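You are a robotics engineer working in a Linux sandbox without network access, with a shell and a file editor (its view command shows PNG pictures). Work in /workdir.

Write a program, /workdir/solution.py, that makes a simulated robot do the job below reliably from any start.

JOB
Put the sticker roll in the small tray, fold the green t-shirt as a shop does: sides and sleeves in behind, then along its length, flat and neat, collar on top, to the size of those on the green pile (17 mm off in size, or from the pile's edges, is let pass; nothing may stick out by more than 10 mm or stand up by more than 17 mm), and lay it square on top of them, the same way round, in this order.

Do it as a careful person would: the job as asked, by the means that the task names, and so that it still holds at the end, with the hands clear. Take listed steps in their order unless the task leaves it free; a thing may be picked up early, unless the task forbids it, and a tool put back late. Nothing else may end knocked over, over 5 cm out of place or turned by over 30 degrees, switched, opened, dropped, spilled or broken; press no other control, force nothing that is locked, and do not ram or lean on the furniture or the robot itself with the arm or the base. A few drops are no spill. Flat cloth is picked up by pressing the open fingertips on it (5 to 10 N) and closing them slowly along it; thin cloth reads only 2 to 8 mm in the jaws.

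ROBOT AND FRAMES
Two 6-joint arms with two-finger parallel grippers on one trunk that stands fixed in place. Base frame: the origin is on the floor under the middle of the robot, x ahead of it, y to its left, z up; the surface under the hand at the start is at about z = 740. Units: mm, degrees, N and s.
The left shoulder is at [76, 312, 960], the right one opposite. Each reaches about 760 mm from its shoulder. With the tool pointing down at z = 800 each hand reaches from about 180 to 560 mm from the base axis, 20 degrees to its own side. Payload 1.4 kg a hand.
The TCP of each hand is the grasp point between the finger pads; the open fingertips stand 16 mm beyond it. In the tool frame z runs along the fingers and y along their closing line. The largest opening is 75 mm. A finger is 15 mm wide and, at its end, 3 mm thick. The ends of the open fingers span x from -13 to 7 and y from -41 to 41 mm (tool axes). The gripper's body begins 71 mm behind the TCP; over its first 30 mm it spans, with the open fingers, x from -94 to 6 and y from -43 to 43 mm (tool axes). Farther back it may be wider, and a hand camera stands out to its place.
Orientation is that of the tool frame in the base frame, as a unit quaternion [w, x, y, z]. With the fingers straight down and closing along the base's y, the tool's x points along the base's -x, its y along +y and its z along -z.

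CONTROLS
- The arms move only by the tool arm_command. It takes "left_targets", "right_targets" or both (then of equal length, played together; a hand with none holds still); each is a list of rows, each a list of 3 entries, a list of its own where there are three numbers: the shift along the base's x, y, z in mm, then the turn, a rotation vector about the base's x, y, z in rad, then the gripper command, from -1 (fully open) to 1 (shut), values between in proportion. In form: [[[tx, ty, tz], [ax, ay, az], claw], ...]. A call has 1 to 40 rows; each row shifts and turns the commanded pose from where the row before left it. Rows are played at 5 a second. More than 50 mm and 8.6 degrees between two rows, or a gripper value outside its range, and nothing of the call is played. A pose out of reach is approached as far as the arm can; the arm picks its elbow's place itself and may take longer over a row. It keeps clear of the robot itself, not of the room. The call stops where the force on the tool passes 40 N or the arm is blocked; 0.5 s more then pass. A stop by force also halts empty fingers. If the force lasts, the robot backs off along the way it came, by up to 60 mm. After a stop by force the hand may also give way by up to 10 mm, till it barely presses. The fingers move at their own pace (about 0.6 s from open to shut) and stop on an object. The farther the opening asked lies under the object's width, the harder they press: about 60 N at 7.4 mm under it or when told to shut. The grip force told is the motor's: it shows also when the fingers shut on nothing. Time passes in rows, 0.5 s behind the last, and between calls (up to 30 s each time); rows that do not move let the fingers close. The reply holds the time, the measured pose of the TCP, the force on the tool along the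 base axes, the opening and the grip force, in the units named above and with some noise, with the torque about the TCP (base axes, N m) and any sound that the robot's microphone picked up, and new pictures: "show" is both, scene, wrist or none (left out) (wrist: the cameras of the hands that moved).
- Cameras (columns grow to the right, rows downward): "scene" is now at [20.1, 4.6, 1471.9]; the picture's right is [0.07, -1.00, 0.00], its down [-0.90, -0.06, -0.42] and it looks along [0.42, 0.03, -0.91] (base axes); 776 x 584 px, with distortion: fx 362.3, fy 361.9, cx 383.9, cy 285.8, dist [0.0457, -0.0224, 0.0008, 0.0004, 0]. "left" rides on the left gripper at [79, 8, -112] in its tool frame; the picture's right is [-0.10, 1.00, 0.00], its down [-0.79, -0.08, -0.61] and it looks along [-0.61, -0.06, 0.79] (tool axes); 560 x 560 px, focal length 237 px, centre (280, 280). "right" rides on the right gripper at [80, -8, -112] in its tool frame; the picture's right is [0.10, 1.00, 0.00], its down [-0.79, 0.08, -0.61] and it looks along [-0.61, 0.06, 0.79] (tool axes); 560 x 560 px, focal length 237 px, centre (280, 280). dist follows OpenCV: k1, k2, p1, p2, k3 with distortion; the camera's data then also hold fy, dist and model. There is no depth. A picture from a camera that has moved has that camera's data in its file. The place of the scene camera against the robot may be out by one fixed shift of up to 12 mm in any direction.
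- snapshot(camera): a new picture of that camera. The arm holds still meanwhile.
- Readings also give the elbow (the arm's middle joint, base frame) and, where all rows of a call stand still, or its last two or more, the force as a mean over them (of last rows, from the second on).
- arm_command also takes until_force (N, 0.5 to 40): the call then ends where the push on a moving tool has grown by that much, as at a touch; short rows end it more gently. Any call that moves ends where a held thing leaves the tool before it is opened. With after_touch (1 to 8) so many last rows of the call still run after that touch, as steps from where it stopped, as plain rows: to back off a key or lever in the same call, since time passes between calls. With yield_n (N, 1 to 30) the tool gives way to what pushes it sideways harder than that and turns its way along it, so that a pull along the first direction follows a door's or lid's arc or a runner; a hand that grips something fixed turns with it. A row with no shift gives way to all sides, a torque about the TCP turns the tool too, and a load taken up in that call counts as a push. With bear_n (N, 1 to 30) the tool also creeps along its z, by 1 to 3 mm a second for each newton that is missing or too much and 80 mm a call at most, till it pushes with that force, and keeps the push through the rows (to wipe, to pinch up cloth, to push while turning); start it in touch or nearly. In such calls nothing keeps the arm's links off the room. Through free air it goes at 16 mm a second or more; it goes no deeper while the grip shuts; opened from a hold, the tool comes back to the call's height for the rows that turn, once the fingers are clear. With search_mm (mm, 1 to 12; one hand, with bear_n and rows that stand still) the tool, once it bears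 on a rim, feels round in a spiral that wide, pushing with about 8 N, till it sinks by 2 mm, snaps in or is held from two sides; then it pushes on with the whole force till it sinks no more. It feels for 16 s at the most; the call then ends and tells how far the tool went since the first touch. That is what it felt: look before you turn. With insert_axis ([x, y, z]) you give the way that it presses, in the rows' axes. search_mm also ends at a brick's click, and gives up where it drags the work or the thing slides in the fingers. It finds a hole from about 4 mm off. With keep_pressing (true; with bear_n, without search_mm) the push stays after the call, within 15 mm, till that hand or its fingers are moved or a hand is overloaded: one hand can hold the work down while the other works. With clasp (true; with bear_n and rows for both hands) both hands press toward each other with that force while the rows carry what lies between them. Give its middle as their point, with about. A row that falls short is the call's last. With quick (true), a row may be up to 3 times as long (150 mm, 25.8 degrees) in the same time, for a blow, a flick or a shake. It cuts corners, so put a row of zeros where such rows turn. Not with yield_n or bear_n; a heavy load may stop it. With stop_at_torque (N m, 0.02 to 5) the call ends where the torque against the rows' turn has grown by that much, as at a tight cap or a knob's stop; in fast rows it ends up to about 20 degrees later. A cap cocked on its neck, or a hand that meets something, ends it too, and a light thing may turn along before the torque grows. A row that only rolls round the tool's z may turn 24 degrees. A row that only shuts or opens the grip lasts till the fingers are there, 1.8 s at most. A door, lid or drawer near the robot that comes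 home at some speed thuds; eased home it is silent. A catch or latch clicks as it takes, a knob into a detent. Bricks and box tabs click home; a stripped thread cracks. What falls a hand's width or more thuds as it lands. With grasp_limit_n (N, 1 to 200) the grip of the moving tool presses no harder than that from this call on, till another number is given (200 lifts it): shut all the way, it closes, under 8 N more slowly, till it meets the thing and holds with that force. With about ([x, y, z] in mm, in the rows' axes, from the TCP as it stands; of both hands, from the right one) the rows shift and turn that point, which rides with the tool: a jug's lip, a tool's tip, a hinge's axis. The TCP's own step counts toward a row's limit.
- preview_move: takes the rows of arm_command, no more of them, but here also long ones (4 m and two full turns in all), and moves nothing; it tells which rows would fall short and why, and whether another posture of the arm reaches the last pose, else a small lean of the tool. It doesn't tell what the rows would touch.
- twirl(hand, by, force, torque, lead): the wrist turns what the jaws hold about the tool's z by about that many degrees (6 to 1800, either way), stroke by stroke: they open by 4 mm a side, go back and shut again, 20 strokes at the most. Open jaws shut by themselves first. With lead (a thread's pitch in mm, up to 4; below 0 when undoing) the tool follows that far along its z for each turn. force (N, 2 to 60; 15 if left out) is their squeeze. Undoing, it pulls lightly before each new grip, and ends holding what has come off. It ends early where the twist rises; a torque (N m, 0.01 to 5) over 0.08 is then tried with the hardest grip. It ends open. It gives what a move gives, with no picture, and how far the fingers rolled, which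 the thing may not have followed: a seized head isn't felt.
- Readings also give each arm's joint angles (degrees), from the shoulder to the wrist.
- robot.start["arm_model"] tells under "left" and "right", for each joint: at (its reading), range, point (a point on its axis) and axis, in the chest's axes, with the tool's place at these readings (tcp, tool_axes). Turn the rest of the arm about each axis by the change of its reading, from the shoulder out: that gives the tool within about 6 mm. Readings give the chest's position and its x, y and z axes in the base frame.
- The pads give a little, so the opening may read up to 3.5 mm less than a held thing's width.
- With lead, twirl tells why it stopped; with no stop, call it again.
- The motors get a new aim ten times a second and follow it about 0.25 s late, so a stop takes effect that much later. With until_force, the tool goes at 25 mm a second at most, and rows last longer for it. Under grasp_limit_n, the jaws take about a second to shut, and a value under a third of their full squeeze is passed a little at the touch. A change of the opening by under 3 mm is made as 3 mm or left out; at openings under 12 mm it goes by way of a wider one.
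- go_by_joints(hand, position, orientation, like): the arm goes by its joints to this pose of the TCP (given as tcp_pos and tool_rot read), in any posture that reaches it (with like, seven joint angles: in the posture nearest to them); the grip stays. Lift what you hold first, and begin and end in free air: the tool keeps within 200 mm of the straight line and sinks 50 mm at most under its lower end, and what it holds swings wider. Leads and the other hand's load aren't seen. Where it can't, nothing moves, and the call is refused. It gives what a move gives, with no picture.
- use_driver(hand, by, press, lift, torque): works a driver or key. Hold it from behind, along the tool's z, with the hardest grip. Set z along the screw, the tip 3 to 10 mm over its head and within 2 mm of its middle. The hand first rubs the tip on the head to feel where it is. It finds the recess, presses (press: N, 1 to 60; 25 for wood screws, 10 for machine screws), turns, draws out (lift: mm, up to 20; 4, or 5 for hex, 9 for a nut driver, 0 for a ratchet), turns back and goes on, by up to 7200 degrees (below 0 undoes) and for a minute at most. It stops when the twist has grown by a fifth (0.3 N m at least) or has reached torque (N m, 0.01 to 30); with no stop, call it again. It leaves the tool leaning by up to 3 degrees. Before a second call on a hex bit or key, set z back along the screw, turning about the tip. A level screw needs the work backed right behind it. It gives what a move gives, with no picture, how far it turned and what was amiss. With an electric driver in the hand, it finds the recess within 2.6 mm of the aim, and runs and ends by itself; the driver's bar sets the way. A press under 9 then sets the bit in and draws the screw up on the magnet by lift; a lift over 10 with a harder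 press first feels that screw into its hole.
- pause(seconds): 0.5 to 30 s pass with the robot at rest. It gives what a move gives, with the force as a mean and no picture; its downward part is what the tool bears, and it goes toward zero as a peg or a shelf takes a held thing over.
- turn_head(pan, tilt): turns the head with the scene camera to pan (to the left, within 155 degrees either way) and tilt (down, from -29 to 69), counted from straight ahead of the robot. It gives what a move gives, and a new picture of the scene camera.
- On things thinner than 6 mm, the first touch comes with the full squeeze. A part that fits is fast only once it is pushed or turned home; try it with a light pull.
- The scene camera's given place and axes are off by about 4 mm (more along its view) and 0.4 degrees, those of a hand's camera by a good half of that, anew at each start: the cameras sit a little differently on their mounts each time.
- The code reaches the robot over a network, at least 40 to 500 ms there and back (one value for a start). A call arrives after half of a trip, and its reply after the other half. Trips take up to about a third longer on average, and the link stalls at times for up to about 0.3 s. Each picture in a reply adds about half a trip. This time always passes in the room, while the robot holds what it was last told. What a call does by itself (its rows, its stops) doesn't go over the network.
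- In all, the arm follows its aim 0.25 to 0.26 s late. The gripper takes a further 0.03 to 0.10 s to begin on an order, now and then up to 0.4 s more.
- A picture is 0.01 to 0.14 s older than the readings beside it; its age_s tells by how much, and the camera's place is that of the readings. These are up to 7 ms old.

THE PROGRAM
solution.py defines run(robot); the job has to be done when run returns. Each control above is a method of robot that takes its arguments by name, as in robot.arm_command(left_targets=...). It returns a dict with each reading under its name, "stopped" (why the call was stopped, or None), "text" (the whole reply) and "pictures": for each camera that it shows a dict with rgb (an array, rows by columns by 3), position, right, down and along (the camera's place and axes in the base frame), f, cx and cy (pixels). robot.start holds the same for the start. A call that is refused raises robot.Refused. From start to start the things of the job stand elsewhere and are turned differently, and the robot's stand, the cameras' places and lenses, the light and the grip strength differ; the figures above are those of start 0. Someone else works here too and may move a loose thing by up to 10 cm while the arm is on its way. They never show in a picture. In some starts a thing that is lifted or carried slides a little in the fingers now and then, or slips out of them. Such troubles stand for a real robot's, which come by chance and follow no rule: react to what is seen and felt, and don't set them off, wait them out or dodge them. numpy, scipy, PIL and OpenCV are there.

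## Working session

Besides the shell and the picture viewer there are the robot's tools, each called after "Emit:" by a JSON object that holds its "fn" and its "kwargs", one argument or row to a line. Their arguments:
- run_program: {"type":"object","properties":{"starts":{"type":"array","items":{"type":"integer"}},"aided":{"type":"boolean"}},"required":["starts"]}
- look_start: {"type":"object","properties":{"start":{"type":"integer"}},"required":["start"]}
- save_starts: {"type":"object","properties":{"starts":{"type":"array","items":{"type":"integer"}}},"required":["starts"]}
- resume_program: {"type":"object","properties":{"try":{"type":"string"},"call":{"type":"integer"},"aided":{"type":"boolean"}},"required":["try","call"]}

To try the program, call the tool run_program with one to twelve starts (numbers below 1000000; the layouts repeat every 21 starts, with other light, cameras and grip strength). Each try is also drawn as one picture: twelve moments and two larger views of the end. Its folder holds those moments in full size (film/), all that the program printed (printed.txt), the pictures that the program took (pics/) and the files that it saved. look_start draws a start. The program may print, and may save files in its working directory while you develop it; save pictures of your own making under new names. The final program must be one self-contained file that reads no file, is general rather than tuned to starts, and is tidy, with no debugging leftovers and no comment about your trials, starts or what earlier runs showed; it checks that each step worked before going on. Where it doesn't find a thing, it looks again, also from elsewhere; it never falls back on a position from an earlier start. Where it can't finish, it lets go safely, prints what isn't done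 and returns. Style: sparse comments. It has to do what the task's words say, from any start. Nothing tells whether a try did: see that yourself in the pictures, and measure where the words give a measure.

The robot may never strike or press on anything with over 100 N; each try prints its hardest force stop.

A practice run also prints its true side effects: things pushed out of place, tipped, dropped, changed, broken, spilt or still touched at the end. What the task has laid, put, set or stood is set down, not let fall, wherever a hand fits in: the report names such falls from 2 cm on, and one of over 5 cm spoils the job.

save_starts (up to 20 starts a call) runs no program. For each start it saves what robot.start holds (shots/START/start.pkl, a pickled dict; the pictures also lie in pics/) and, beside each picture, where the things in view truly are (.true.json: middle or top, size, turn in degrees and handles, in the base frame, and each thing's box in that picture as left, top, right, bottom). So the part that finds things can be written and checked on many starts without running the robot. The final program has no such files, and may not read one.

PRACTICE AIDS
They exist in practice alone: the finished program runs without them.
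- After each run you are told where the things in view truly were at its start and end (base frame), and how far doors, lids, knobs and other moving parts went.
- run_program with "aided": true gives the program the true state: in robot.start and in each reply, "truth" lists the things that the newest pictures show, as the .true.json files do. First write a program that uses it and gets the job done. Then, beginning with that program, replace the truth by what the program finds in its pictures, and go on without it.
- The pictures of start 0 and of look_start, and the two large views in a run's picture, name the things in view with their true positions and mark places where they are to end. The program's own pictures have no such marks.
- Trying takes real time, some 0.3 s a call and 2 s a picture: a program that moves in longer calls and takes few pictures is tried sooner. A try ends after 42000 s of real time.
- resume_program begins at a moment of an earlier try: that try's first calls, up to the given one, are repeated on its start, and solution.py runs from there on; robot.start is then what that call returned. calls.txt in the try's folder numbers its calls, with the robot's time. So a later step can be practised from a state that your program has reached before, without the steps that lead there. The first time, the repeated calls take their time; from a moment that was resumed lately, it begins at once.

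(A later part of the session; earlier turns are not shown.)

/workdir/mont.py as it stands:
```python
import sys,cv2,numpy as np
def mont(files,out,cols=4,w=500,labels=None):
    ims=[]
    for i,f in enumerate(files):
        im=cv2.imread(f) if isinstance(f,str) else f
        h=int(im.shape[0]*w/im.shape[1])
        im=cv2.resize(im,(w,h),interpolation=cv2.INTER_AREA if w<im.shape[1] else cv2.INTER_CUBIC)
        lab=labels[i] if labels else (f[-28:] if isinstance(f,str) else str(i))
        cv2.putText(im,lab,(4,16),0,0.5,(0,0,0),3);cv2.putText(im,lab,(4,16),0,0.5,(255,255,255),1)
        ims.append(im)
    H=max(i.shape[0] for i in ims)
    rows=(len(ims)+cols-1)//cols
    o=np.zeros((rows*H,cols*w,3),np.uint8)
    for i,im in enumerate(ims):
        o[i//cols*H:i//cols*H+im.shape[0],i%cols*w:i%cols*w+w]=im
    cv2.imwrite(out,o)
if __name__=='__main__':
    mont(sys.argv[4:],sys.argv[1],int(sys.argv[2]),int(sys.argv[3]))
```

Emit:
{"fn": "run_program", "kwargs": {
  "starts": [0],
  "aided": true
}}

```text
start 0: the program ran to its end; ended at 14 s after 11 calls; force stops 0; side effects: none; picture: runs/003_start0/film.png
truly, at the start (base frame, mm): sticker roll middle [529.0, 326.0, 754.0], turned 89.0 degrees; green t-shirt middle [449.0, 51.0, 742.0], its own corners (two of the hem, then the upper outer ends) [[615.0, 283.0, 742.0], [282.0, 283.0, 742.0], [196.0, -63.0, 743.0], [701.0, -63.0, 743.0]], the middle of its top edge [448.0, -151.0, 742.0], 100% lying open; folded green t-shirt middle [395.0, -293.0, 771.0], turned -88.0 degrees; folded green t-shirt middle [396.0, -287.0, 750.0], turned -91.0 degrees; small tray middle [611.0, -279.0, 751.0], turned 167.0 degrees
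truly, at the end (base frame, mm): sticker roll middle [529.0, 326.0, 754.0], turned 89.0 degrees; prize dish top [611.0, -279.0, 744.0], turned 167.0 degrees; green t-shirt middle [449.0, 51.0, 742.0], its own corners (two of the hem, then the upper outer ends) [[615.0, 283.0, 742.0], [282.0, 283.0, 742.0], [196.0, -63.0, 743.0], [701.0, -63.0, 743.0]], the middle of its top edge [448.0, -151.0, 742.0], 100% lying open; folded green t-shirt middle [395.0, -293.0, 771.0], turned -88.0 degrees; folded green t-shirt middle [396.0, -287.0, 750.0], turned -91.0 degrees; small tray middle [611.0, -279.0, 751.0], turned 167.0 degrees
tion': array([  33.8,    0. , 1484.8]), 'right': array([ 1.e-04, -1.e+00,  0.e+00]), 'down': array([-8.186e-01, -1.000e-04, -5.744e-01]), 'along': array([ 5.744e-01,  1.000e-04, -8.186e-01]), 'f': 362.3, 'cx': 383.9, 'cy': 285.8, 'fy': 361.9, 'dist': array([ 0.0457, -0.0224,  0.0008,  0.0004,  0.    ]), 'model': 'radial', 'age_s': 0.046}
{'stopped': None, 'text': 'right hand would fall short: row 1 (row 1: joint 4 at its end (1 is at the shoulder); short by 187.0 mm and 0.0 degrees; no clear posture reaches the last pose from here)', 'right hand would fall short': 'row 1 (row 1: joint 4 at its end (1 is at the shoulder); short by 187.0 mm and 0.0 degrees; no clear posture reaches the last pose from here)', 'truth': [{'name': 'sticker roll', 'centre': [529.0, 326.0, 754.0], 'size': [52.0, 52.0, 28.0], 'yaw': 89.0, 'tilt': 0, 'foot_top_z': [740.0, 768.0]}, {'name': 'prize dish', 'top': [611.0, -279.0, 744.0], 'size': [104.0, 104.0], 'yaw': 167.0}, {'name': 'green t-shirt', 'centre': [449.0, 51.0, 742.0], 'corners': [[196.0, -63.0, 743.0], [701.0, -63.0, 743.0], [615.0, 283.0, 742.0], [282.0, 283.0, 742.0]], 'top_z': 748.0, 'own_corners': [[615.0, 283.0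, 742.0], [282.0, 283.0, 742.0], [196.0, -63.0, 743.0], [701.0, -63.0, 743.0]], 'lies_open': 1.0, 'neck': [448.0, -151.0, 742.0]}, {'name': 'folded green t-shirt', 'centre': [395.0, -293.0, 771.0], 'size': [189.0, 229.0, 21.0], 'yaw': -88.0, 'tilt': 0, 'foot_top_z': [761.0, 782.0]}, {'name': 'folded green t-shirt', 'centre': [396.0, -287.0, 750.0], 'size': [189.0, 229.0, 21.0], 'yaw': -91.0, 'tilt': 0, 'foot_top_z': [738.0, 762.0]}, {'name': 'small tray', 'centre': [611.0, -279.0, 751.0], 'size': [110.0, 110.0, 22.0], 'yaw': 167.0, 'tilt': 0, 'foot_top_z': [740.0, 762.0]}], 'pictures': {}}
move t 9.8 L [249.6, 479.8, 1034.9] [0.001, -0.003, 1.0, 0.01] [-1.5, -2.2, -1.6] R [321.2, -6.9, 877.3] [-0.001, -0.004, 1.0, 0.006] [-3.8, -3.6, -1.1] None wall 8.4
move t 11.0 L [249.6, 479.8, 1034.9] [0.001, -0.003, 1.0, 0.01] [-1.3, -0.7, -1.8] R [325.4, -4.7, 876.6] [0.001, -0.003, 1.0, 0.008] [-2.9, -2.2, 0.2] None wall 9.2
move t 12.1 L [249.6, 479.8, 1034.9] [0.001, -0.003, 1.0, 0.01] [-0.9, -0.4, -1.4] R [330.4, -4.1, 877.1] [0.002, -0.001, 1.0, 0.009] [-2.2, -1.9, 0.0] None wall 10.0
move t 13.1 L [249.6, 479.8, 1034.9] [0.001, -0.003, 1.0, 0.01] [-1.3, -2.2, -1.2] R [334.6, -4.1, 877.5] [0.002, -0.001, 1.0, 0.009] [-2.5, -2.6, -0.2] None wall 11.0
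dict_keys(['stopped', 'text', 'taken', 'truth', 'pictures']) taken
```

```bash
cd /workdir; ls -R runs/003_start0; cut -c1-400 runs/003_start0/printed.txt | head -70; cat runs/003_start0/calls.txt | cut -c1-200
```

```text
runs/003_start0:
calls.txt
film
film.png
pics
printed.txt
solution.py

runs/003_start0/film:
00_0s.png
01_0s.png
02_5s.png
03_5s.png
04_5s.png
05_7s.png
06_7s.png
07_12s.png
08_12s.png
09_12s.png
10_14s.png
11_14s.png

runs/003_start0/pics:
000_left.json
000_left.png
000_right.json
000_right.png
000_scene.json
000_scene.png
004_scene.json
004_scene.png
005_scene.json
005_scene.png
012_right.json
012_right.png
start t 0.0 L [250.3, 480.8, 981.9] [0.0, -0.002, 1.0, 0.01] [-0.7, 0.3, 0.2] R [308.3, -125.1, 982.9] [-0.001, -0.002, 1.0, 0.004] [0.0, -0.1, 0.2] None wall 0.0
['Refused', 'start']
zero t 0.9 L [250.4, 480.8, 981.9] [-0.001, -0.002, 1.0, 0.01] [1.0, -0.5, -0.4] R [308.3, -125.2, 982.9] [-0.001, -0.002, 1.0, 0.004] [-0.4, -0.3, -0.2] None wall 0.7
zero t 2.0 L [250.4, 480.8, 981.9] [-0.001, -0.002, 1.0, 0.01] [-0.3, -0.8, 0.6] R [308.3, -125.2, 982.9] [-0.001, -0.002, 1.0, 0.004] [-0.1, 0.0, -0.1] None wall 1.4
time_s: 2.0
left_tcp_pos: [250.4, 480.8, 981.9]
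left_tool_rot: [-0.001, -0.002, 1.0, 0.01]
left_contact_force: [-0.3, -0.8, 0.6]
left_mean force: [0.04, -0.05, -0.15]
left_torque: [-0.01, -0.02, -0.04]
left_gripper_width: 74.9
left_gripper_force: 0.1
left_joint angles: [-37.1, 4.6, 0.0, 99.4, 75.4, 90.9, -36.9]
left_elbow: [92.9, 324.8, 1223.0]
right_tcp_pos: [308.3, -125.2, 982.9]
right_tool_rot: [-0.001, -0.002, 1.0, 0.004]
right_contact_force: [-0.1, 0.0, -0.1]
right_mean force: [-0.08, -0.33, 0.19]
right_torque: [0.02, 0.01, -0.02]
right_gripper_width: 74.9
right_gripper_force: 0.0
right_joint angles: [30.7, 14.9, 0.0, 87.1, 77.8, 89.6, 30.5]
right_elbow: [134.9, -255.0, 1215.1]
left joints allow a turn about the tool's z of: [80.0, -160.0]
right joints allow a turn about the tool's z of: [90.0, -160.0]
chest position: [-0.1, -0.0, 959.9]
chest axes: [[1.0, 0.0, 0.0], [0.0, 1.0, 0.0], [0.0, 0.0, 1.0]]
head pan, tilt: [4.0, 65.1]
move t 4.1 L [250.0, 479.9, 1034.8] [0.002, -0.003, 1.0, 0.011] [-2.2, -1.2, -2.4] R [281.1, -365.8, 1030.8] [-0.003, 0.0, 1.0, -0.001] [-0.7, -0.8, -0.8] None wall 2.8
zero t 5.2 L [249.6, 479.8, 1034.9] [0.001, -0.003, 1.0, 0.01] [-1.8, -1.9, -1.2] R [280.7, -365.8, 1030.9] [-0.004, 0.0, 1.0, 0.0] [-0.5, 0.2, -1.7] None wall 4.4
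time_s: 5.2
left_tcp_pos: [249.6, 479.8, 1034.9]
left_tool_rot: [0.001, -0.003, 1.0, 0.01]
left_contact_force: [-1.8, -1.9, -1.2]
left_mean force: [-1.25, -1.33, -1.92]
left_torque: [0.06, -0.06, 0.05]
left_gripper_width: 74.9
left_gripper_force: 0.0
left_joint angles: [-37.1, 5.4, 0.0, 86.4, 87.4, 90.9, -36.8]
left_elbow: [96.2, 326.9, 1223.1]
right_tcp_pos: [280.7, -365.8, 1030.9]
right_tool_rot: [-0.004, 0.0, 1.0, 0.0]
right_contact_force: [-0.5, 0.2, -1.7]
right_mean force: [-0.95, 0.62, -1.37]
right_torque: [-0.02, -0.06, 0.0]
right_gripper_width: 74.9
right_gripper_force: 0.1
right_joint angles: [-13.9, 1.5, 0.0, 91.5, 87.4, 90.1, -13.9]
right_elbow: [86.2, -306.0, 1223.9]
left joints allow a turn about the tool's z of: [80.0, -160.0]
right joints allow a turn about the tool's z of: [110.0, -70.0]
chest position: [-0.1, -0.0, 959.9]
chest axes: [[1.0, 0.0, 0.0], [0.0, 1.0, 0.0], [0.0, 0.0, 1.0]]
head pan, tilt: [4.0, 65.1]
[{'name': 'sticker roll', 'centre': [529.0, 326.0, 754.0], 'size': [52.0, 52.0, 28.0], 'yaw': 89.0, 'tilt': 0, 'foot_top_z': [740.0, 768.0]}, {'name': 'prize dish', 'top': [611.0, -279.0, 744.0], 'size': [104.0, 104.0], 'yaw': 167.0}, {'name': 'green t-shirt', 'centre': [449.0, 51.0, 742.0], 'corners': [[196.0, -63.0, 743.0], [701.0, -63.0, 743.0], [615.0, 283.0, 742.0], [282.0, 283.0, 742.0]], 't
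time_s: 6.8
left_tcp_pos: [249.6, 479.8, 1034.9]
left_tool_rot: [0.001, -0.003, 1.0, 0.01]
left_contact_force: [-1.6, -1.4, -0.5]
left_torque: [0.0, -0.03, 0.01]
left_gripper_width: 74.9
left_gripper_force: 0.0
left_joint angles: [-37.1, 5.4, 0.0, 86.4, 87.4, 90.9, -36.8]
left_elbow: [96.2, 326.9, 1223.1]
right_tcp_pos: [280.7, -365.8, 1030.9]
right_tool_rot: [-0.004, 0.0, 1.0, 0.0]
right_contact_force: [-0.3, 0.2, -2.0]
right_torque: [-0.03, -0.06, -0.05]
right_gripper_width: 74.9
right_gripper_force: 0.0
1 0.9 s arm_command
2 2.0 s arm_command
3 4.1 s arm_command
4 5.2 s arm_command
5 6.8 s turn_head
6 7.3 s preview_move
7 9.8 s arm_command
8 11.0 s arm_command
9 12.1 s arm_command
10 13.1 s arm_command
11 13.5 s snapshot
```

View /workdir/runs/003_start0/film.png

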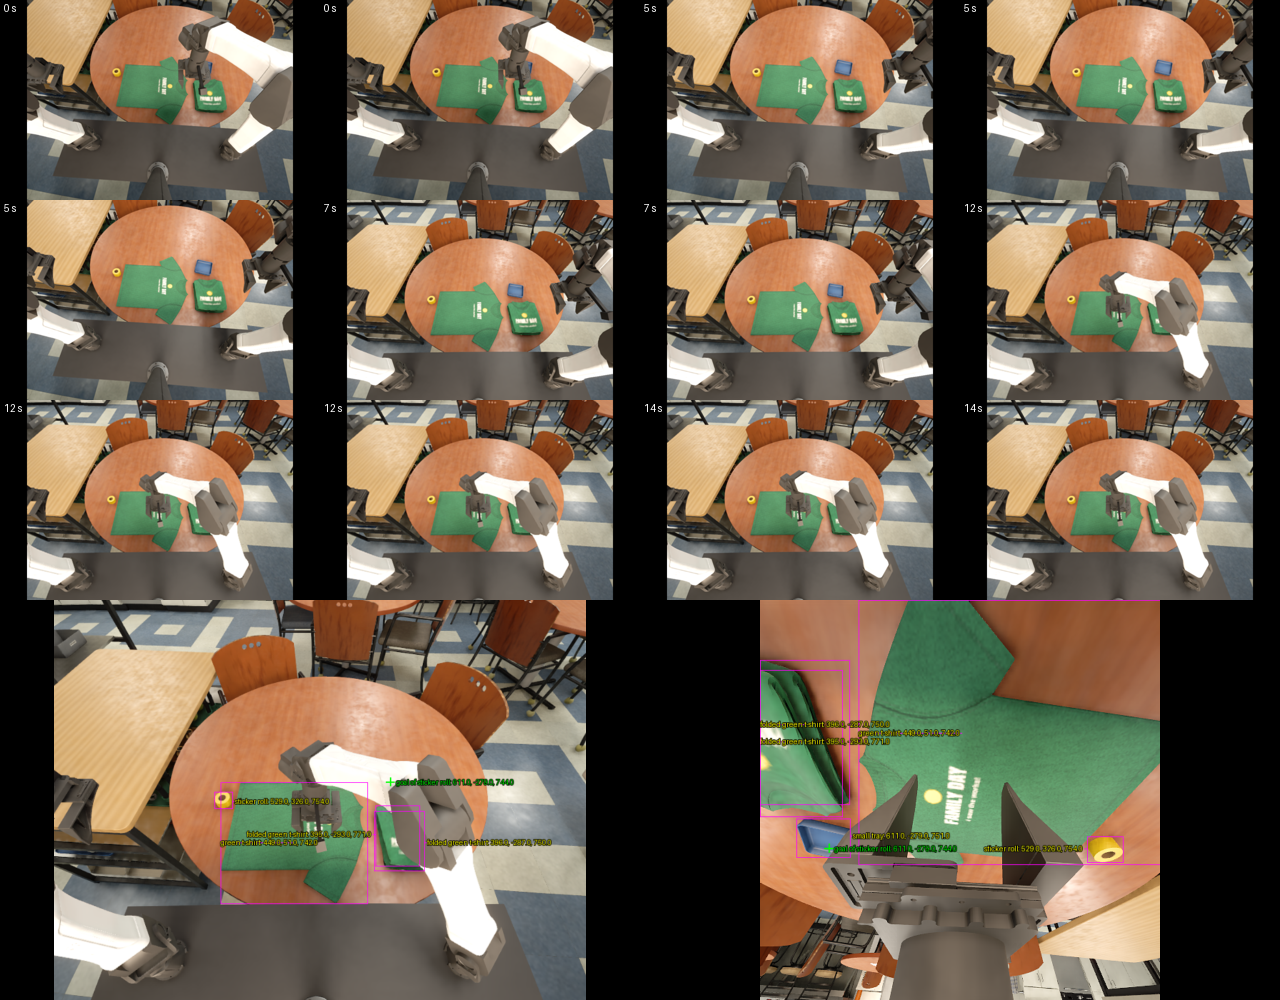

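```bash
cd /workdir; cat > vis.py <<'E'
import numpy as np, cv2, json, sys
def load(path):
    c=json.load(open(path[:-4]+'.json'))
    c['rgb']=cv2.imread(path)[:,:,::-1].copy()
    for k in ('position','right','down','along'): c[k]=np.array(c[k],float)
    return c
def project(c,P):
    d=np.asarray(P,float)-c['position']
    z=d@c['along']; x=d@c['right']/z; y=d@c['down']/z
    if c.get('dist') is not None:
        k1,k2,p1,p2,k3=c['dist']; r=x*x+y*y; s=1+r*(k1+r*(k2+r*k3))
        x,y=x*s+2*p1*x*y+p2*(r+2*x*x),y*s+p1*(r+2*y*y)+2*p2*x*y
    return np.stack([c['f']*x+c['cx'],c.get('fy',c['f'])*y+c['cy']],-1)
def ortho(c,z=743,x=(150,800),y=(-560,480),s=1.0,grid=True):
    xs=np.arange(x[1],x[0],-1/s); ys=np.arange(y[1],y[0],-1/s)
    X,Y=np.meshgrid(xs,ys,indexing='ij')
    uv=project(c,np.stack([X,Y,np.full_like(X,z)],-1)).astype(np.float32)
    im=cv2.remap(c['rgb'],uv[...,0],uv[...,1],cv2.INTER_CUBIC)[:,:,::-1].copy()
    if grid:
        for gx in range(-1000,1000,50):
            for gy in range(-1000,1000,50):
                p=(int((y[1]-gy)*s),int((x[1]-gx)*s))
                cv2.drawMarker(im,p,(255,255,255) if gx%100==0 and gy%100==0 else (0,0,0),cv2.MARKER_CROSS,5,1)
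        for gx in range(-1000,1000,100): cv2.putText(im,str(gx),(2,int((x[1]-gx)*s)),0,0.4,(0,255,255),1)
        for gy in range(-1000,1000,100): cv2.putText(im,str(gy),(int((y[1]-gy)*s),im.shape[0]-3),0,0.4,(0,255,255),1)
    return im
E
python3 - <<'E'
from vis import *
c=load('/workdir/runs/003_start0/pics/005_scene.png')
cv2.imwrite('/workdir/pics/o.png',ortho(c,x=(100,1000),y=(-620,620),s=1.2))
import pickle
m=pickle.load(open('/workdir/shots/0/start.pkl','rb'))['arm_model']
from scipy.spatial.transform import Rotation as Ro
for side in m:
    a=m[side]
    P=np.array(a['point']+[a['tcp']]);A=np.array(a['axis']);T=np.array(a['tool_axes'])
    tgt=[0,0,0,90,90,90,0]
    for j in range(7):
        if j==2: continue
        R=Ro.from_rotvec(A[j]/np.linalg.norm(A[j])*np.radians(tgt[j]-a['at'][j])).as_matrix()
        P[j+1:]=(P[j+1:]-P[j])@R.T+P[j];A[j+1:]=A[j+1:]@R.T;T=T@R.T
    print(side);print(P.round(1));print(A.round(3));print(T.round(3))
E
```

```text
left
[[ 60.  300.  -40.9]
 [ 80.1 300.   -0. ]
 [ 80.1 300.   -0. ]
 [ 80.  300.  264. ]
 [325.  300.  324. ]
 [364.5 300.1 250. ]
 [325.  300.  214.6]
 [281.  300.   83.7]]
[[ 0.  0. -1.]
 [ 0.  1.  0.]
 [ 0.  0.  0.]
 [ 0.  1. -0.]
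 [ 0.  1. -0.]
 [ 1. -0. -0.]
 [ 0.  0.  1.]]
[[-1.  0.  0.]
 [ 0.  1. -0.]
 [-0. -0. -1.]]
right
[[  60.  -300.   -40.9]
 [  80.  -300.    -0. ]
 [  80.  -300.    -0. ]
 [  80.  -300.   264.1]
 [ 325.  -299.9  324.1]
 [ 364.4 -300.   250. ]
 [ 325.  -299.9  214.8]
 [ 281.  -299.9   83.7]]
[[ 0.  0.  1.]
 [-0.  1.  0.]
 [ 0.  0.  0.]
 [-0.  1.  0.]
 [-0.  1.  0.]
 [-1. -0. -0.]
 [ 0. -0. -1.]]
[[-1. -0. -0.]
 [-0.  1. -0.]
 [ 0. -0. -1.]]
```

View /workdir/pics/o.png

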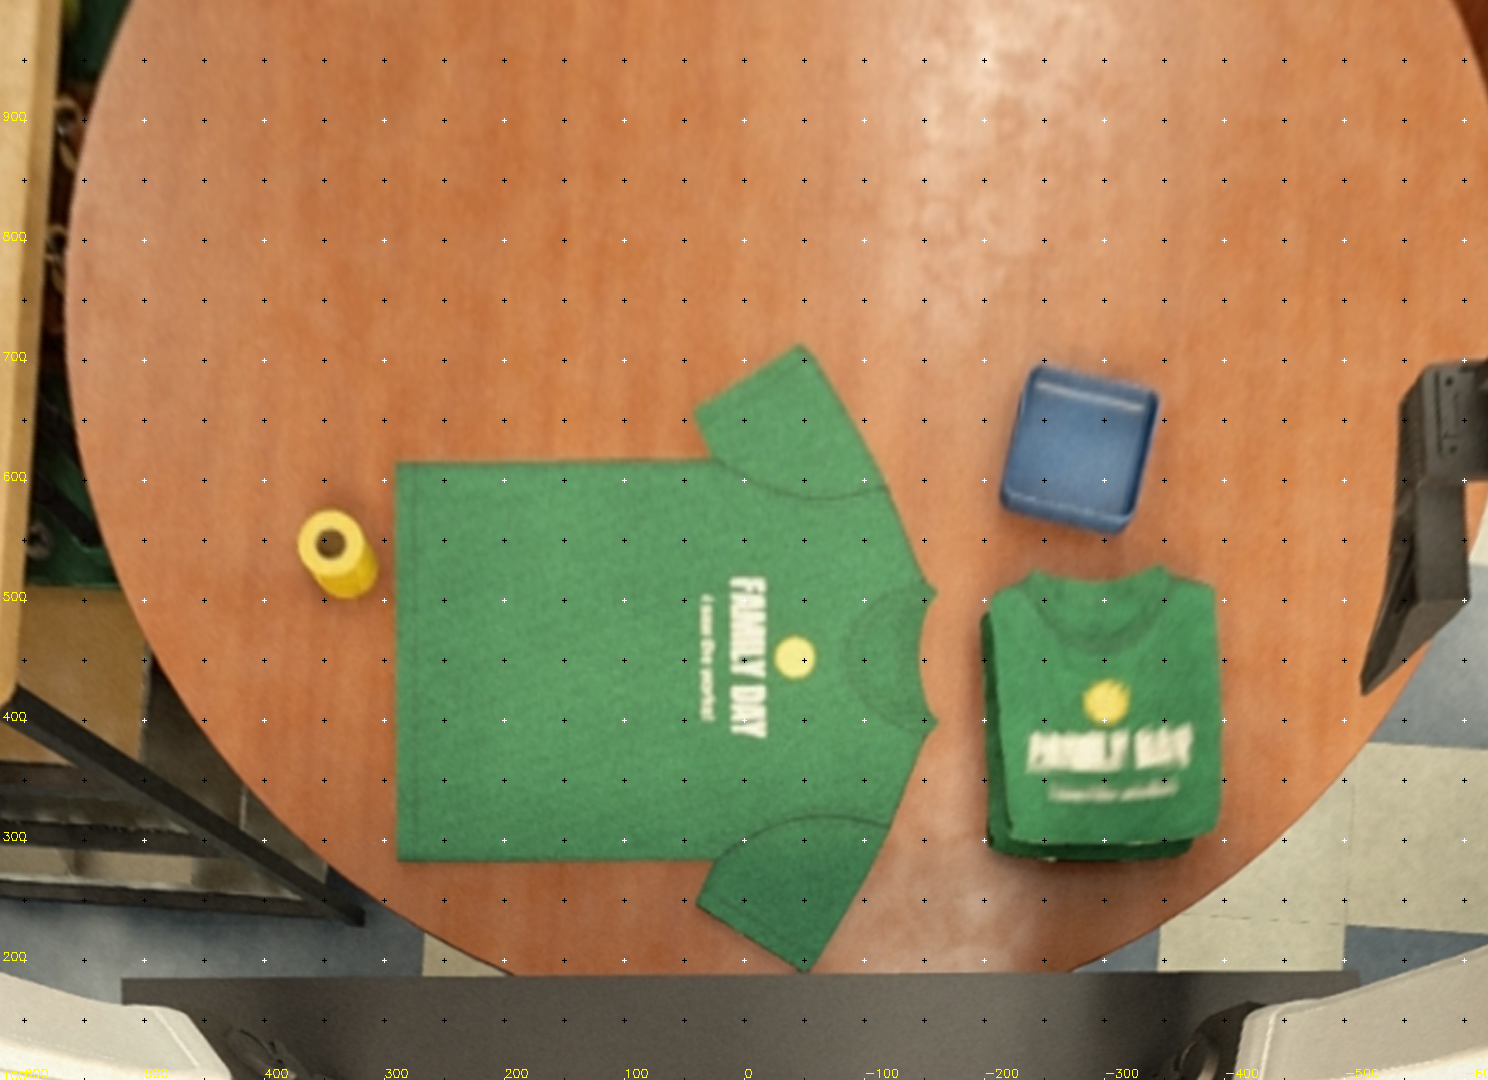

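```bash
cd /workdir; cat > lib.py <<'E'
import time
import numpy as np
import cv2
from scipy.spatial.transform import Rotation as Rot

SIDES = ('left', 'right')
UP = np.array([0.0, 0.0, 1.0])
BASE = {'left': np.array([60.0, 300.0, 960.0]), 'right': np.array([60.0, -300.0, 960.0])}
T0 = time.time()


def unit(v):
    v = np.asarray(v, float)
    return v / np.linalg.norm(v)


def heading(deg):
    return np.array([np.cos(np.radians(deg)), np.sin(np.radians(deg)), 0.0])


def tool(xdir, pitch=0.0, roll=0.0):
    """xdir: heading of tool x. pitch>0: fingers point away from the camera side. roll: about the heading."""
    x = heading(xdir)
    R = np.stack([x, np.cross(-UP, x), -UP], 1)
    return Rot.from_rotvec(x * np.radians(roll)).as_matrix() @ R @ Rot.from_rotvec([0, -np.radians(pitch), 0]).as_matrix()


def ik(side, p, R):
    w = p - 44 * R[:, 0] - 166.3 * R[:, 2] - BASE[side]
    a = np.arctan2(w[1], w[0])
    e = np.array([np.cos(a), np.sin(a), 0])
    n = np.cross(UP, e)
    z = R[:, 2]
    pitch = np.arctan2(z @ e, -z[2])
    d = e * np.sin(pitch) - UP * np.cos(pitch)
    yaw = np.arcsin(np.clip(z @ n, -1, 1))
    x0 = -np.cross(d, n) * -1
    x0 = -(e * np.cos(pitch) + UP * np.sin(pitch))
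    roll = np.arctan2(np.cross(x0, R[:, 0]) @ z, x0 @ R[:, 0])
    k = w - 74 * d
    r, h = k @ e - 20, k[2]
    D = np.hypot(r, h)
    l1, l2 = 264.0, 252.2
    c = np.clip((D * D - l1 * l1 - l2 * l2) / (2 * l1 * l2), -1, 1)
    bend = np.arccos(c)
    q2 = np.arctan2(r, h) - np.arctan2(l2 * np.sin(bend), l1 + l2 * c)
    q4 = np.degrees(bend) + 13.76
    q5 = 180 - np.degrees(pitch) - np.degrees(q2) - q4
    return np.array([np.degrees(a), np.degrees(q2), q4, q5, np.degrees(yaw), np.degrees(roll)]), D


def claw(mm):
    return float(np.clip(1 - 2 * mm / 75.0, -1, 1))


class Bot:
    def __init__(self, robot):
        self.robot = robot
        self.take(robot.start)
        self.grip = {s: (-1.0 if self.r[s + '_gripper_width'] > 70 else 1.0 if self.r[s + '_gripper_force'] > 10 else claw(self.r[s + '_gripper_width'])) for s in SIDES}

    def take(self, r):
        if 'left_tcp_pos' in r:
            self.r = r
        return r

    def pos(self, s):
        return np.array(self.r[s + '_tcp_pos'], float)

    def rot(self, s):
        w, x, y, z = self.r[s + '_tool_rot']
        return Rot.from_quat([x, y, z, w]).as_matrix()

    def log(self, tag):
        r = self.r
        print('%-10s t%.0f w%.0f' % (tag, r['time_s'], time.time() - T0), *['%s %s F%s w%.1f' % (s[0].upper(), self.pos(s).round(1).tolist(), r.get(s + '_mean force', r[s + '_contact_force']), r[s + '_gripper_width']) for s in SIDES], r['stopped'] or '', flush=True)

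    def rows(self, rows, **kw):
        out = None
        n = len(next(iter(rows.values())))
        for i in range(0, n, 40):
            k = dict(kw)
            if i + 40 < n:
                k.pop('show', None)
            out = self.take(self.robot.arm_command(**{s + '_targets': v[i:i + 40] for s, v in rows.items()}, **k))
            if out['stopped']:
                break
        for s, v in rows.items():
            self.grip[s] = v[-1][2]
        return out

    def go(self, step=40.0, turn=7.5, tag='go', hold=0, **kw):
        """left/right: list of (p, R, opening mm or None)."""
        paths = {s: kw.pop(s) for s in SIDES if s in kw}
        paths = {s: (v if isinstance(v, list) else [v]) for s, v in paths.items()}
        cur = {s: (self.pos(s), self.rot(s), self.grip[s]) for s in paths}
        rows = {s: [] for s in paths}
        for i in range(len(next(iter(paths.values())))):
            seg = {}
            n = 1
            for s in paths:
                p, R, g = (tuple(paths[s][i]) + (None, None))[:3]
                p = cur[s][0] if p is None else np.asarray(p, float)
                R = cur[s][1] if R is None else R
                g = cur[s][2] if g is None else claw(g)
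                dp, dr = p - cur[s][0], Rot.from_matrix(R @ cur[s][1].T).as_rotvec()
                n = max(n, int(np.ceil(np.linalg.norm(dp) / step)), int(np.ceil(np.degrees(np.linalg.norm(dr)) / turn)))
                seg[s] = (dp, dr, cur[s][2], g)
                cur[s] = (p, R, g)
            for s, (dp, dr, g0, g1) in seg.items():
                rows[s] += [[(dp / n).tolist(), (dr / n).tolist(), g0 + (g1 - g0) * (k + 1) / n] for k in range(n)]
        for s in rows:
            rows[s] += [[[0, 0, 0], [0, 0, 0], rows[s][-1][2]]] * hold
        r = self.rows(rows, **kw)
        self.log(tag)
        if 'short' in r['text']:
            print('   SHORT:', [l for l in r['text'].split('\n') if 'short' in l])
        return r

    def fingers(self, sides, mm, n=1, pre=0, post=0, tag='fingers', **kw):
        rows = {}
        for s in sides:
            g0, g1 = self.grip[s], claw(mm)
            gs = [g0] * pre + [g0 + (g1 - g0) * (k + 1) / n for k in range(n)] + [g1] * post
            rows[s] = [[[0, 0, 0], [0, 0, 0], g] for g in gs]
        r = self.rows(rows, **kw)
        self.log(tag)
        return r

    def snap(self, *cams):
        return [self.robot.snapshot(camera=c)['pictures'][c] for c in cams]

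    def truth(self):
        for t in self.r.get('truth', []):
            if t['name'] == 'green t-shirt':
                print('   truth', {k: v for k, v in t.items() if k not in ('name', 'corners', 'box')})


def V(*a):
    return np.array(a, float)
E
cat > mk.sh <<'E'
#!/bin/bash
cat /workdir/lib.py "$@" > /workdir/solution.py && python3 -m py_compile /workdir/solution.py
E
chmod +x mk.sh
cat > e1.py <<'E'

def run(robot):
    b = Bot(robot)
    for s in SIDES:
        print(ik(s, b.pos(s), b.rot(s)), b.r[s + '_joint angles'])
    RL, RR = tool(90, 0), tool(-90, 0)
    pl, pr = V(354, 250, 756), V(354, -100, 756)
    b.go(left=(pl + 100 * UP, RL, 40), right=(pr + 100 * UP, RR, 40))
    b.go(left=(pl + 20 * UP, RL), right=(pr + 20 * UP, RR), step=25)
    b.go(left=(pl + 20 * UP, RL), right=(pr + 20 * UP, RR), show='both')
    for s in SIDES:
        print(ik(s, b.pos(s), b.rot(s)), b.r[s + '_joint angles'])
    r = b.fingers(SIDES, 40, pre=8, bear_n=6, tag='bear', show='wrist')
    print(r['text'])
    r = b.fingers(SIDES, 0, n=8, pre=2, post=2, bear_n=6, tag='pinch', show='wrist')
    print(r['text'])
    b.go(left=(pl + V(40, 0, 40), RL), right=(pr + V(40, 0, 40), RR), step=15, show='both')
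    b.truth()
    b.go(left=(pl + V(170, 0, 175), RL), right=(pr + V(170, 0, 175), tool(-90, 10)), step=20, show='both')
    b.truth()
    b.go(left=(pl + V(80, 0, 80), RL), right=(pr + V(80, 0, 80), RR), step=15, show='both')
    b.truth()
    b.go(left=(pl + V(0, 0, 8), RL), right=(pr + V(0, 0, 8), RR), step=15, show='both')
    b.truth()
    b.fingers(SIDES, 30, n=3, post=1, show='wrist')
    b.go(left=(pl + V(0, 0, 100), RL), right=(pr + V(0, 0, 100), RR), step=25, show='both')
    b.go(left=(V(260, 480, 950), tool(180)), right=(V(260, -480, 950), tool(180)), show='scene')
    b.truth()
E
./mk.sh e1.py
```

```text
(no output)
```

Emit:
{"fn": "run_program", "kwargs": {
  "starts": [0],
  "aided": true
}}

```text
start 0: the program ran to its end; ended at 44 s after 12 calls; force stops 0; side effects: none; picture: runs/004_start0/film.png
truly, at the start (base frame, mm): sticker roll middle [529.0, 326.0, 754.0], turned 89.0 degrees; green t-shirt middle [449.0, 51.0, 742.0], its own corners (two of the hem, then the upper outer ends) [[615.0, 283.0, 742.0], [282.0, 283.0, 742.0], [196.0, -63.0, 743.0], [701.0, -63.0, 743.0]], the middle of its top edge [448.0, -151.0, 742.0], 100% lying open; folded green t-shirt middle [395.0, -293.0, 771.0], turned -88.0 degrees; folded green t-shirt middle [396.0, -287.0, 750.0], turned -91.0 degrees; small tray middle [611.0, -279.0, 751.0], turned 167.0 degrees
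truly, at the end (base frame, mm): sticker roll middle [529.0, 326.0, 754.0], turned 89.0 degrees; prize dish top [611.0, -279.0, 744.0], turned 167.0 degrees; green t-shirt middle [464.0, 54.0, 745.0], its own corners (two of the hem, then the upper outer ends) [[591.0, 289.0, 742.0], [409.0, 281.0, 742.0], [478.0, -56.0, 741.0], [687.0, -57.0, 743.0]], the middle of its top edge [438.0, -146.0, 746.0], 78% lying open; folded green t-shirt middle [395.0, -293.0, 771.0], turned -88.0 degrees; folded green t-shirt middle [396.0, -287.0, 750.0], turned -91.0 degrees
gripper_width: 2.7
right_gripper_force: 59.9
right_joint angles: [40.0, 40.3, 0.0, 104.5, 35.1, 90.5, -50.5]
right_elbow: [205.9, -177.0, 1161.1]
left joints allow a turn about the tool's z of: [40.0, -200.0]
right joints allow a turn about the tool's z of: [180.0, -60.0]
chest position: [-0.3, -0.0, 959.9]
chest axes: [[1.0, 0.0, 0.0002], [0.0, 1.0, 0.0001], [-0.0002, -0.0001, 1.0]]
head pan, tilt: [4.0, 65.1]
go         t20 w143 L [391.5, 247.9, 789.3] F[-2.3, -0.1, 0.6] w3.0 R [391.1, -101.2, 783.2] F[-3.1, -1.3, 0.8] w2.7 
   truth {'centre': [456.0, 53.0, 746.0], 'top_z': 786.0, 'own_corners': [[594.0, 287.0, 742.0], [350.0, 282.0, 742.0], [254.0, -66.0, 742.0], [687.0, -57.0, 742.0]], 'lies_open': 0.85, 'neck': [440.0, -149.0, 742.0]}
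go         t24 w169 L [509.3, 248.5, 918.2] F[-7.5, 1.7, -1.4] w3.0 R [506.4, -100.7, 909.8] F[-0.9, -0.2, -1.1] w2.7 
   SHORT: ['right hand out of reach, approached as far as the arm can: row 9 (row 9: joint 4 at its end (1 is at the shoulder); short by 6.0 mm and 0.0 degrees)']
   truth {'centre': [527.0, 55.0, 805.0], 'top_z': 915.0, 'own_corners': [[596.0, 288.0, 742.0], [495.0, 282.0, 851.0], [484.0, -61.0, 749.0], [687.0, -57.0, 743.0]], 'lies_open': 0.39, 'neck': [501.0, -144.0, 813.0]}
go         t27 w196 L [436.0, 253.8, 829.8] F[4.8, -1.3, -1.0] w3.0 R [434.6, -99.7, 830.6] F[1.5, 0.5, -0.3] w2.7 
   truth {'centre': [489.0, 55.0, 762.0], 'top_z': 829.0, 'own_corners': [[595.0, 288.0, 742.0], [434.0, 286.0, 760.0], [478.0, -56.0, 741.0], [687.0, -57.0, 742.0]], 'lies_open': 0.56, 'neck': [454.0, -146.0, 750.0]}
go         t30 w222 L [358.3, 249.1, 766.4] F[2.2, -0.3, -0.3] w3.0 R [354.9, -99.9, 765.6] F[2.4, 2.5, -0.2] w2.7 
   truth {'centre': [464.0, 53.0, 745.0], 'top_z': 766.0, 'own_corners': [[591.0, 289.0, 743.0], [406.0, 280.0, 742.0], [478.0, -56.0, 741.0], [687.0, -57.0, 743.0]], 'lies_open': 0.76, 'neck': [438.0, -146.0, 746.0]}
fingers    t37 w293 L [355.2, 248.8, 766.1] F[1.47, -0.07, -0.49] w29.6 R [353.0, -102.0, 765.1] F[1.18, 0.78, -0.3] w30.4 
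go         t39 w309 L [348.5, 251.4, 852.3] F[-0.1, 0.5, -0.8] w29.6 R [352.2, -101.6, 851.1] F[1.3, 0.2, -1.8] w30.4 
go         t43 w313 L [263.7, 477.8, 953.8] F[0.5, -1.7, -1.9] w29.6 R [260.5, -477.3, 957.7] F[-2.2, 1.1, -2.5] w30.4 
   truth {'centre': [464.0, 54.0, 745.0], 'top_z': 761.0, 'own_corners': [[591.0, 289.0, 742.0], [409.0, 281.0, 742.0], [478.0, -56.0, 741.0], [687.0, -57.0, 743.0]], 'lies_open': 0.78, 'neck': [438.0, -146.0, 746.0]}
```

```bash
cd /workdir; grep -vE '^(left|right|chest|head|time)' runs/004_start0/printed.txt | head -14 | cut -c1-250; ls runs/004_start0/pics | grep png | tr '\n' ' '; cd runs/004_start0/pics; python3 /workdir/mont.py /workdir/pics/m.png 5 400 $(ls *left.png | tail -n +2) $(ls *right.png | tail -n +2)
cat > /workdir/crop.py <<'E'
import sys,cv2
from mont import mont
from vis import *
# crop.py out cols w files...  (scene pictures, cropped round the work area)
ims=[]
for f in sys.argv[4:]:
    c=load(f)
    u=project(c,[460,-30,760]).astype(int)
    k=c['f']/362
    x0,y0=max(0,u[0]-int(220*k)),max(0,u[1]-int(160*k))
    ims.append(c['rgb'][y0:y0+int(300*k),x0:x0+int(440*k),::-1].copy())
mont(ims,sys.argv[1],int(sys.argv[2]),int(sys.argv[3]),[f[-22:] for f in sys.argv[4:]])
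E
cd /workdir; python3 crop.py pics/s.png 3 660 $(ls runs/004_start0/pics/*scene.png | tail -n 6)
```

```text
(array([37.16929427,  4.55142532, 99.43674748, 75.3212903 ,  0.9144556 ,
       36.94562222]), np.float64(378.60139417195944)) [-37.2, 4.6, 0.0, 99.4, 75.4, 90.9, -36.9]
(array([30.69895832, 14.94470608, 86.98919699, 77.93152511,  0.45289978,
       30.47030738]), np.float64(414.39571757747626)) [30.7, 14.9, 0.0, 87.1, 77.8, 89.6, 30.5]
go         t3 w2 L [349.8, 252.2, 856.1] F[-2.2, 1.7, -0.5] w39.9 R [355.7, -100.1, 859.7] F[2.5, 1.7, 0.6] w39.9 
go         t5 w4 L [361.3, 247.6, 779.9] F[-0.6, 0.5, 0.9] w39.9 R [354.6, -98.4, 777.4] F[-0.1, 0.6, 0.6] w39.9 
go         t6 w6 L [353.7, 249.6, 775.4] F[1.3, -0.1, 0.8] w39.9 R [352.2, -101.4, 773.6] F[0.6, -0.6, 1.0] w39.9 
(array([-1.78236325e+01,  2.54373116e+01,  1.24726317e+02,  2.95801176e+01,
       -3.09668807e-03,  7.23384418e+01]), np.float64(292.66547836278477)) [17.8, 25.5, 0.0, 124.7, 29.6, 89.9, -72.4]
(array([ 3.97197232e+01,  3.79559105e+01,  1.03587213e+02,  3.89133640e+01,
       -4.21881449e-02, -5.02801088e+01]), np.float64(365.65340758194753)) [39.7, 37.9, 0.0, 103.7, 38.8, 90.0, -50.3]
bear       t9 w18 L [354.0, 249.2, 758.0] F[-0.15, 0.5, 3.91] w39.9 R [354.1, -99.5, 756.3] F[-0.05, -0.16, 2.86] w39.9 
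pinch      t18 w120 L [353.5, 250.3, 757.6] F[-1.05, -0.2, 8.05] w4.9 R [353.8, -100.1, 755.6] F[-1.53, -0.35, 7.73] w2.7 
go         t20 w143 L [391.5, 247.9, 789.3] F[-2.3, -0.1, 0.6] w3.0 R [391.1, -101.2, 783.2] F[-3.1, -1.3, 0.8] w2.7 
000_left.png 000_right.png 000_scene.png 004_left.png 004_right.png 004_scene.png 005_left.png 005_right.png 006_left.png 006_right.png 008_left.png 008_right.png 008_scene.png 009_left.png 009_right.png 009_scene.png 010_left.png 010_right.png 010_scene.png 011_left.png 011_right.png 011_scene.png 012_left.png 012_right.png 014_left.png 014_right.png 014_scene.png 015_scene.png 
```

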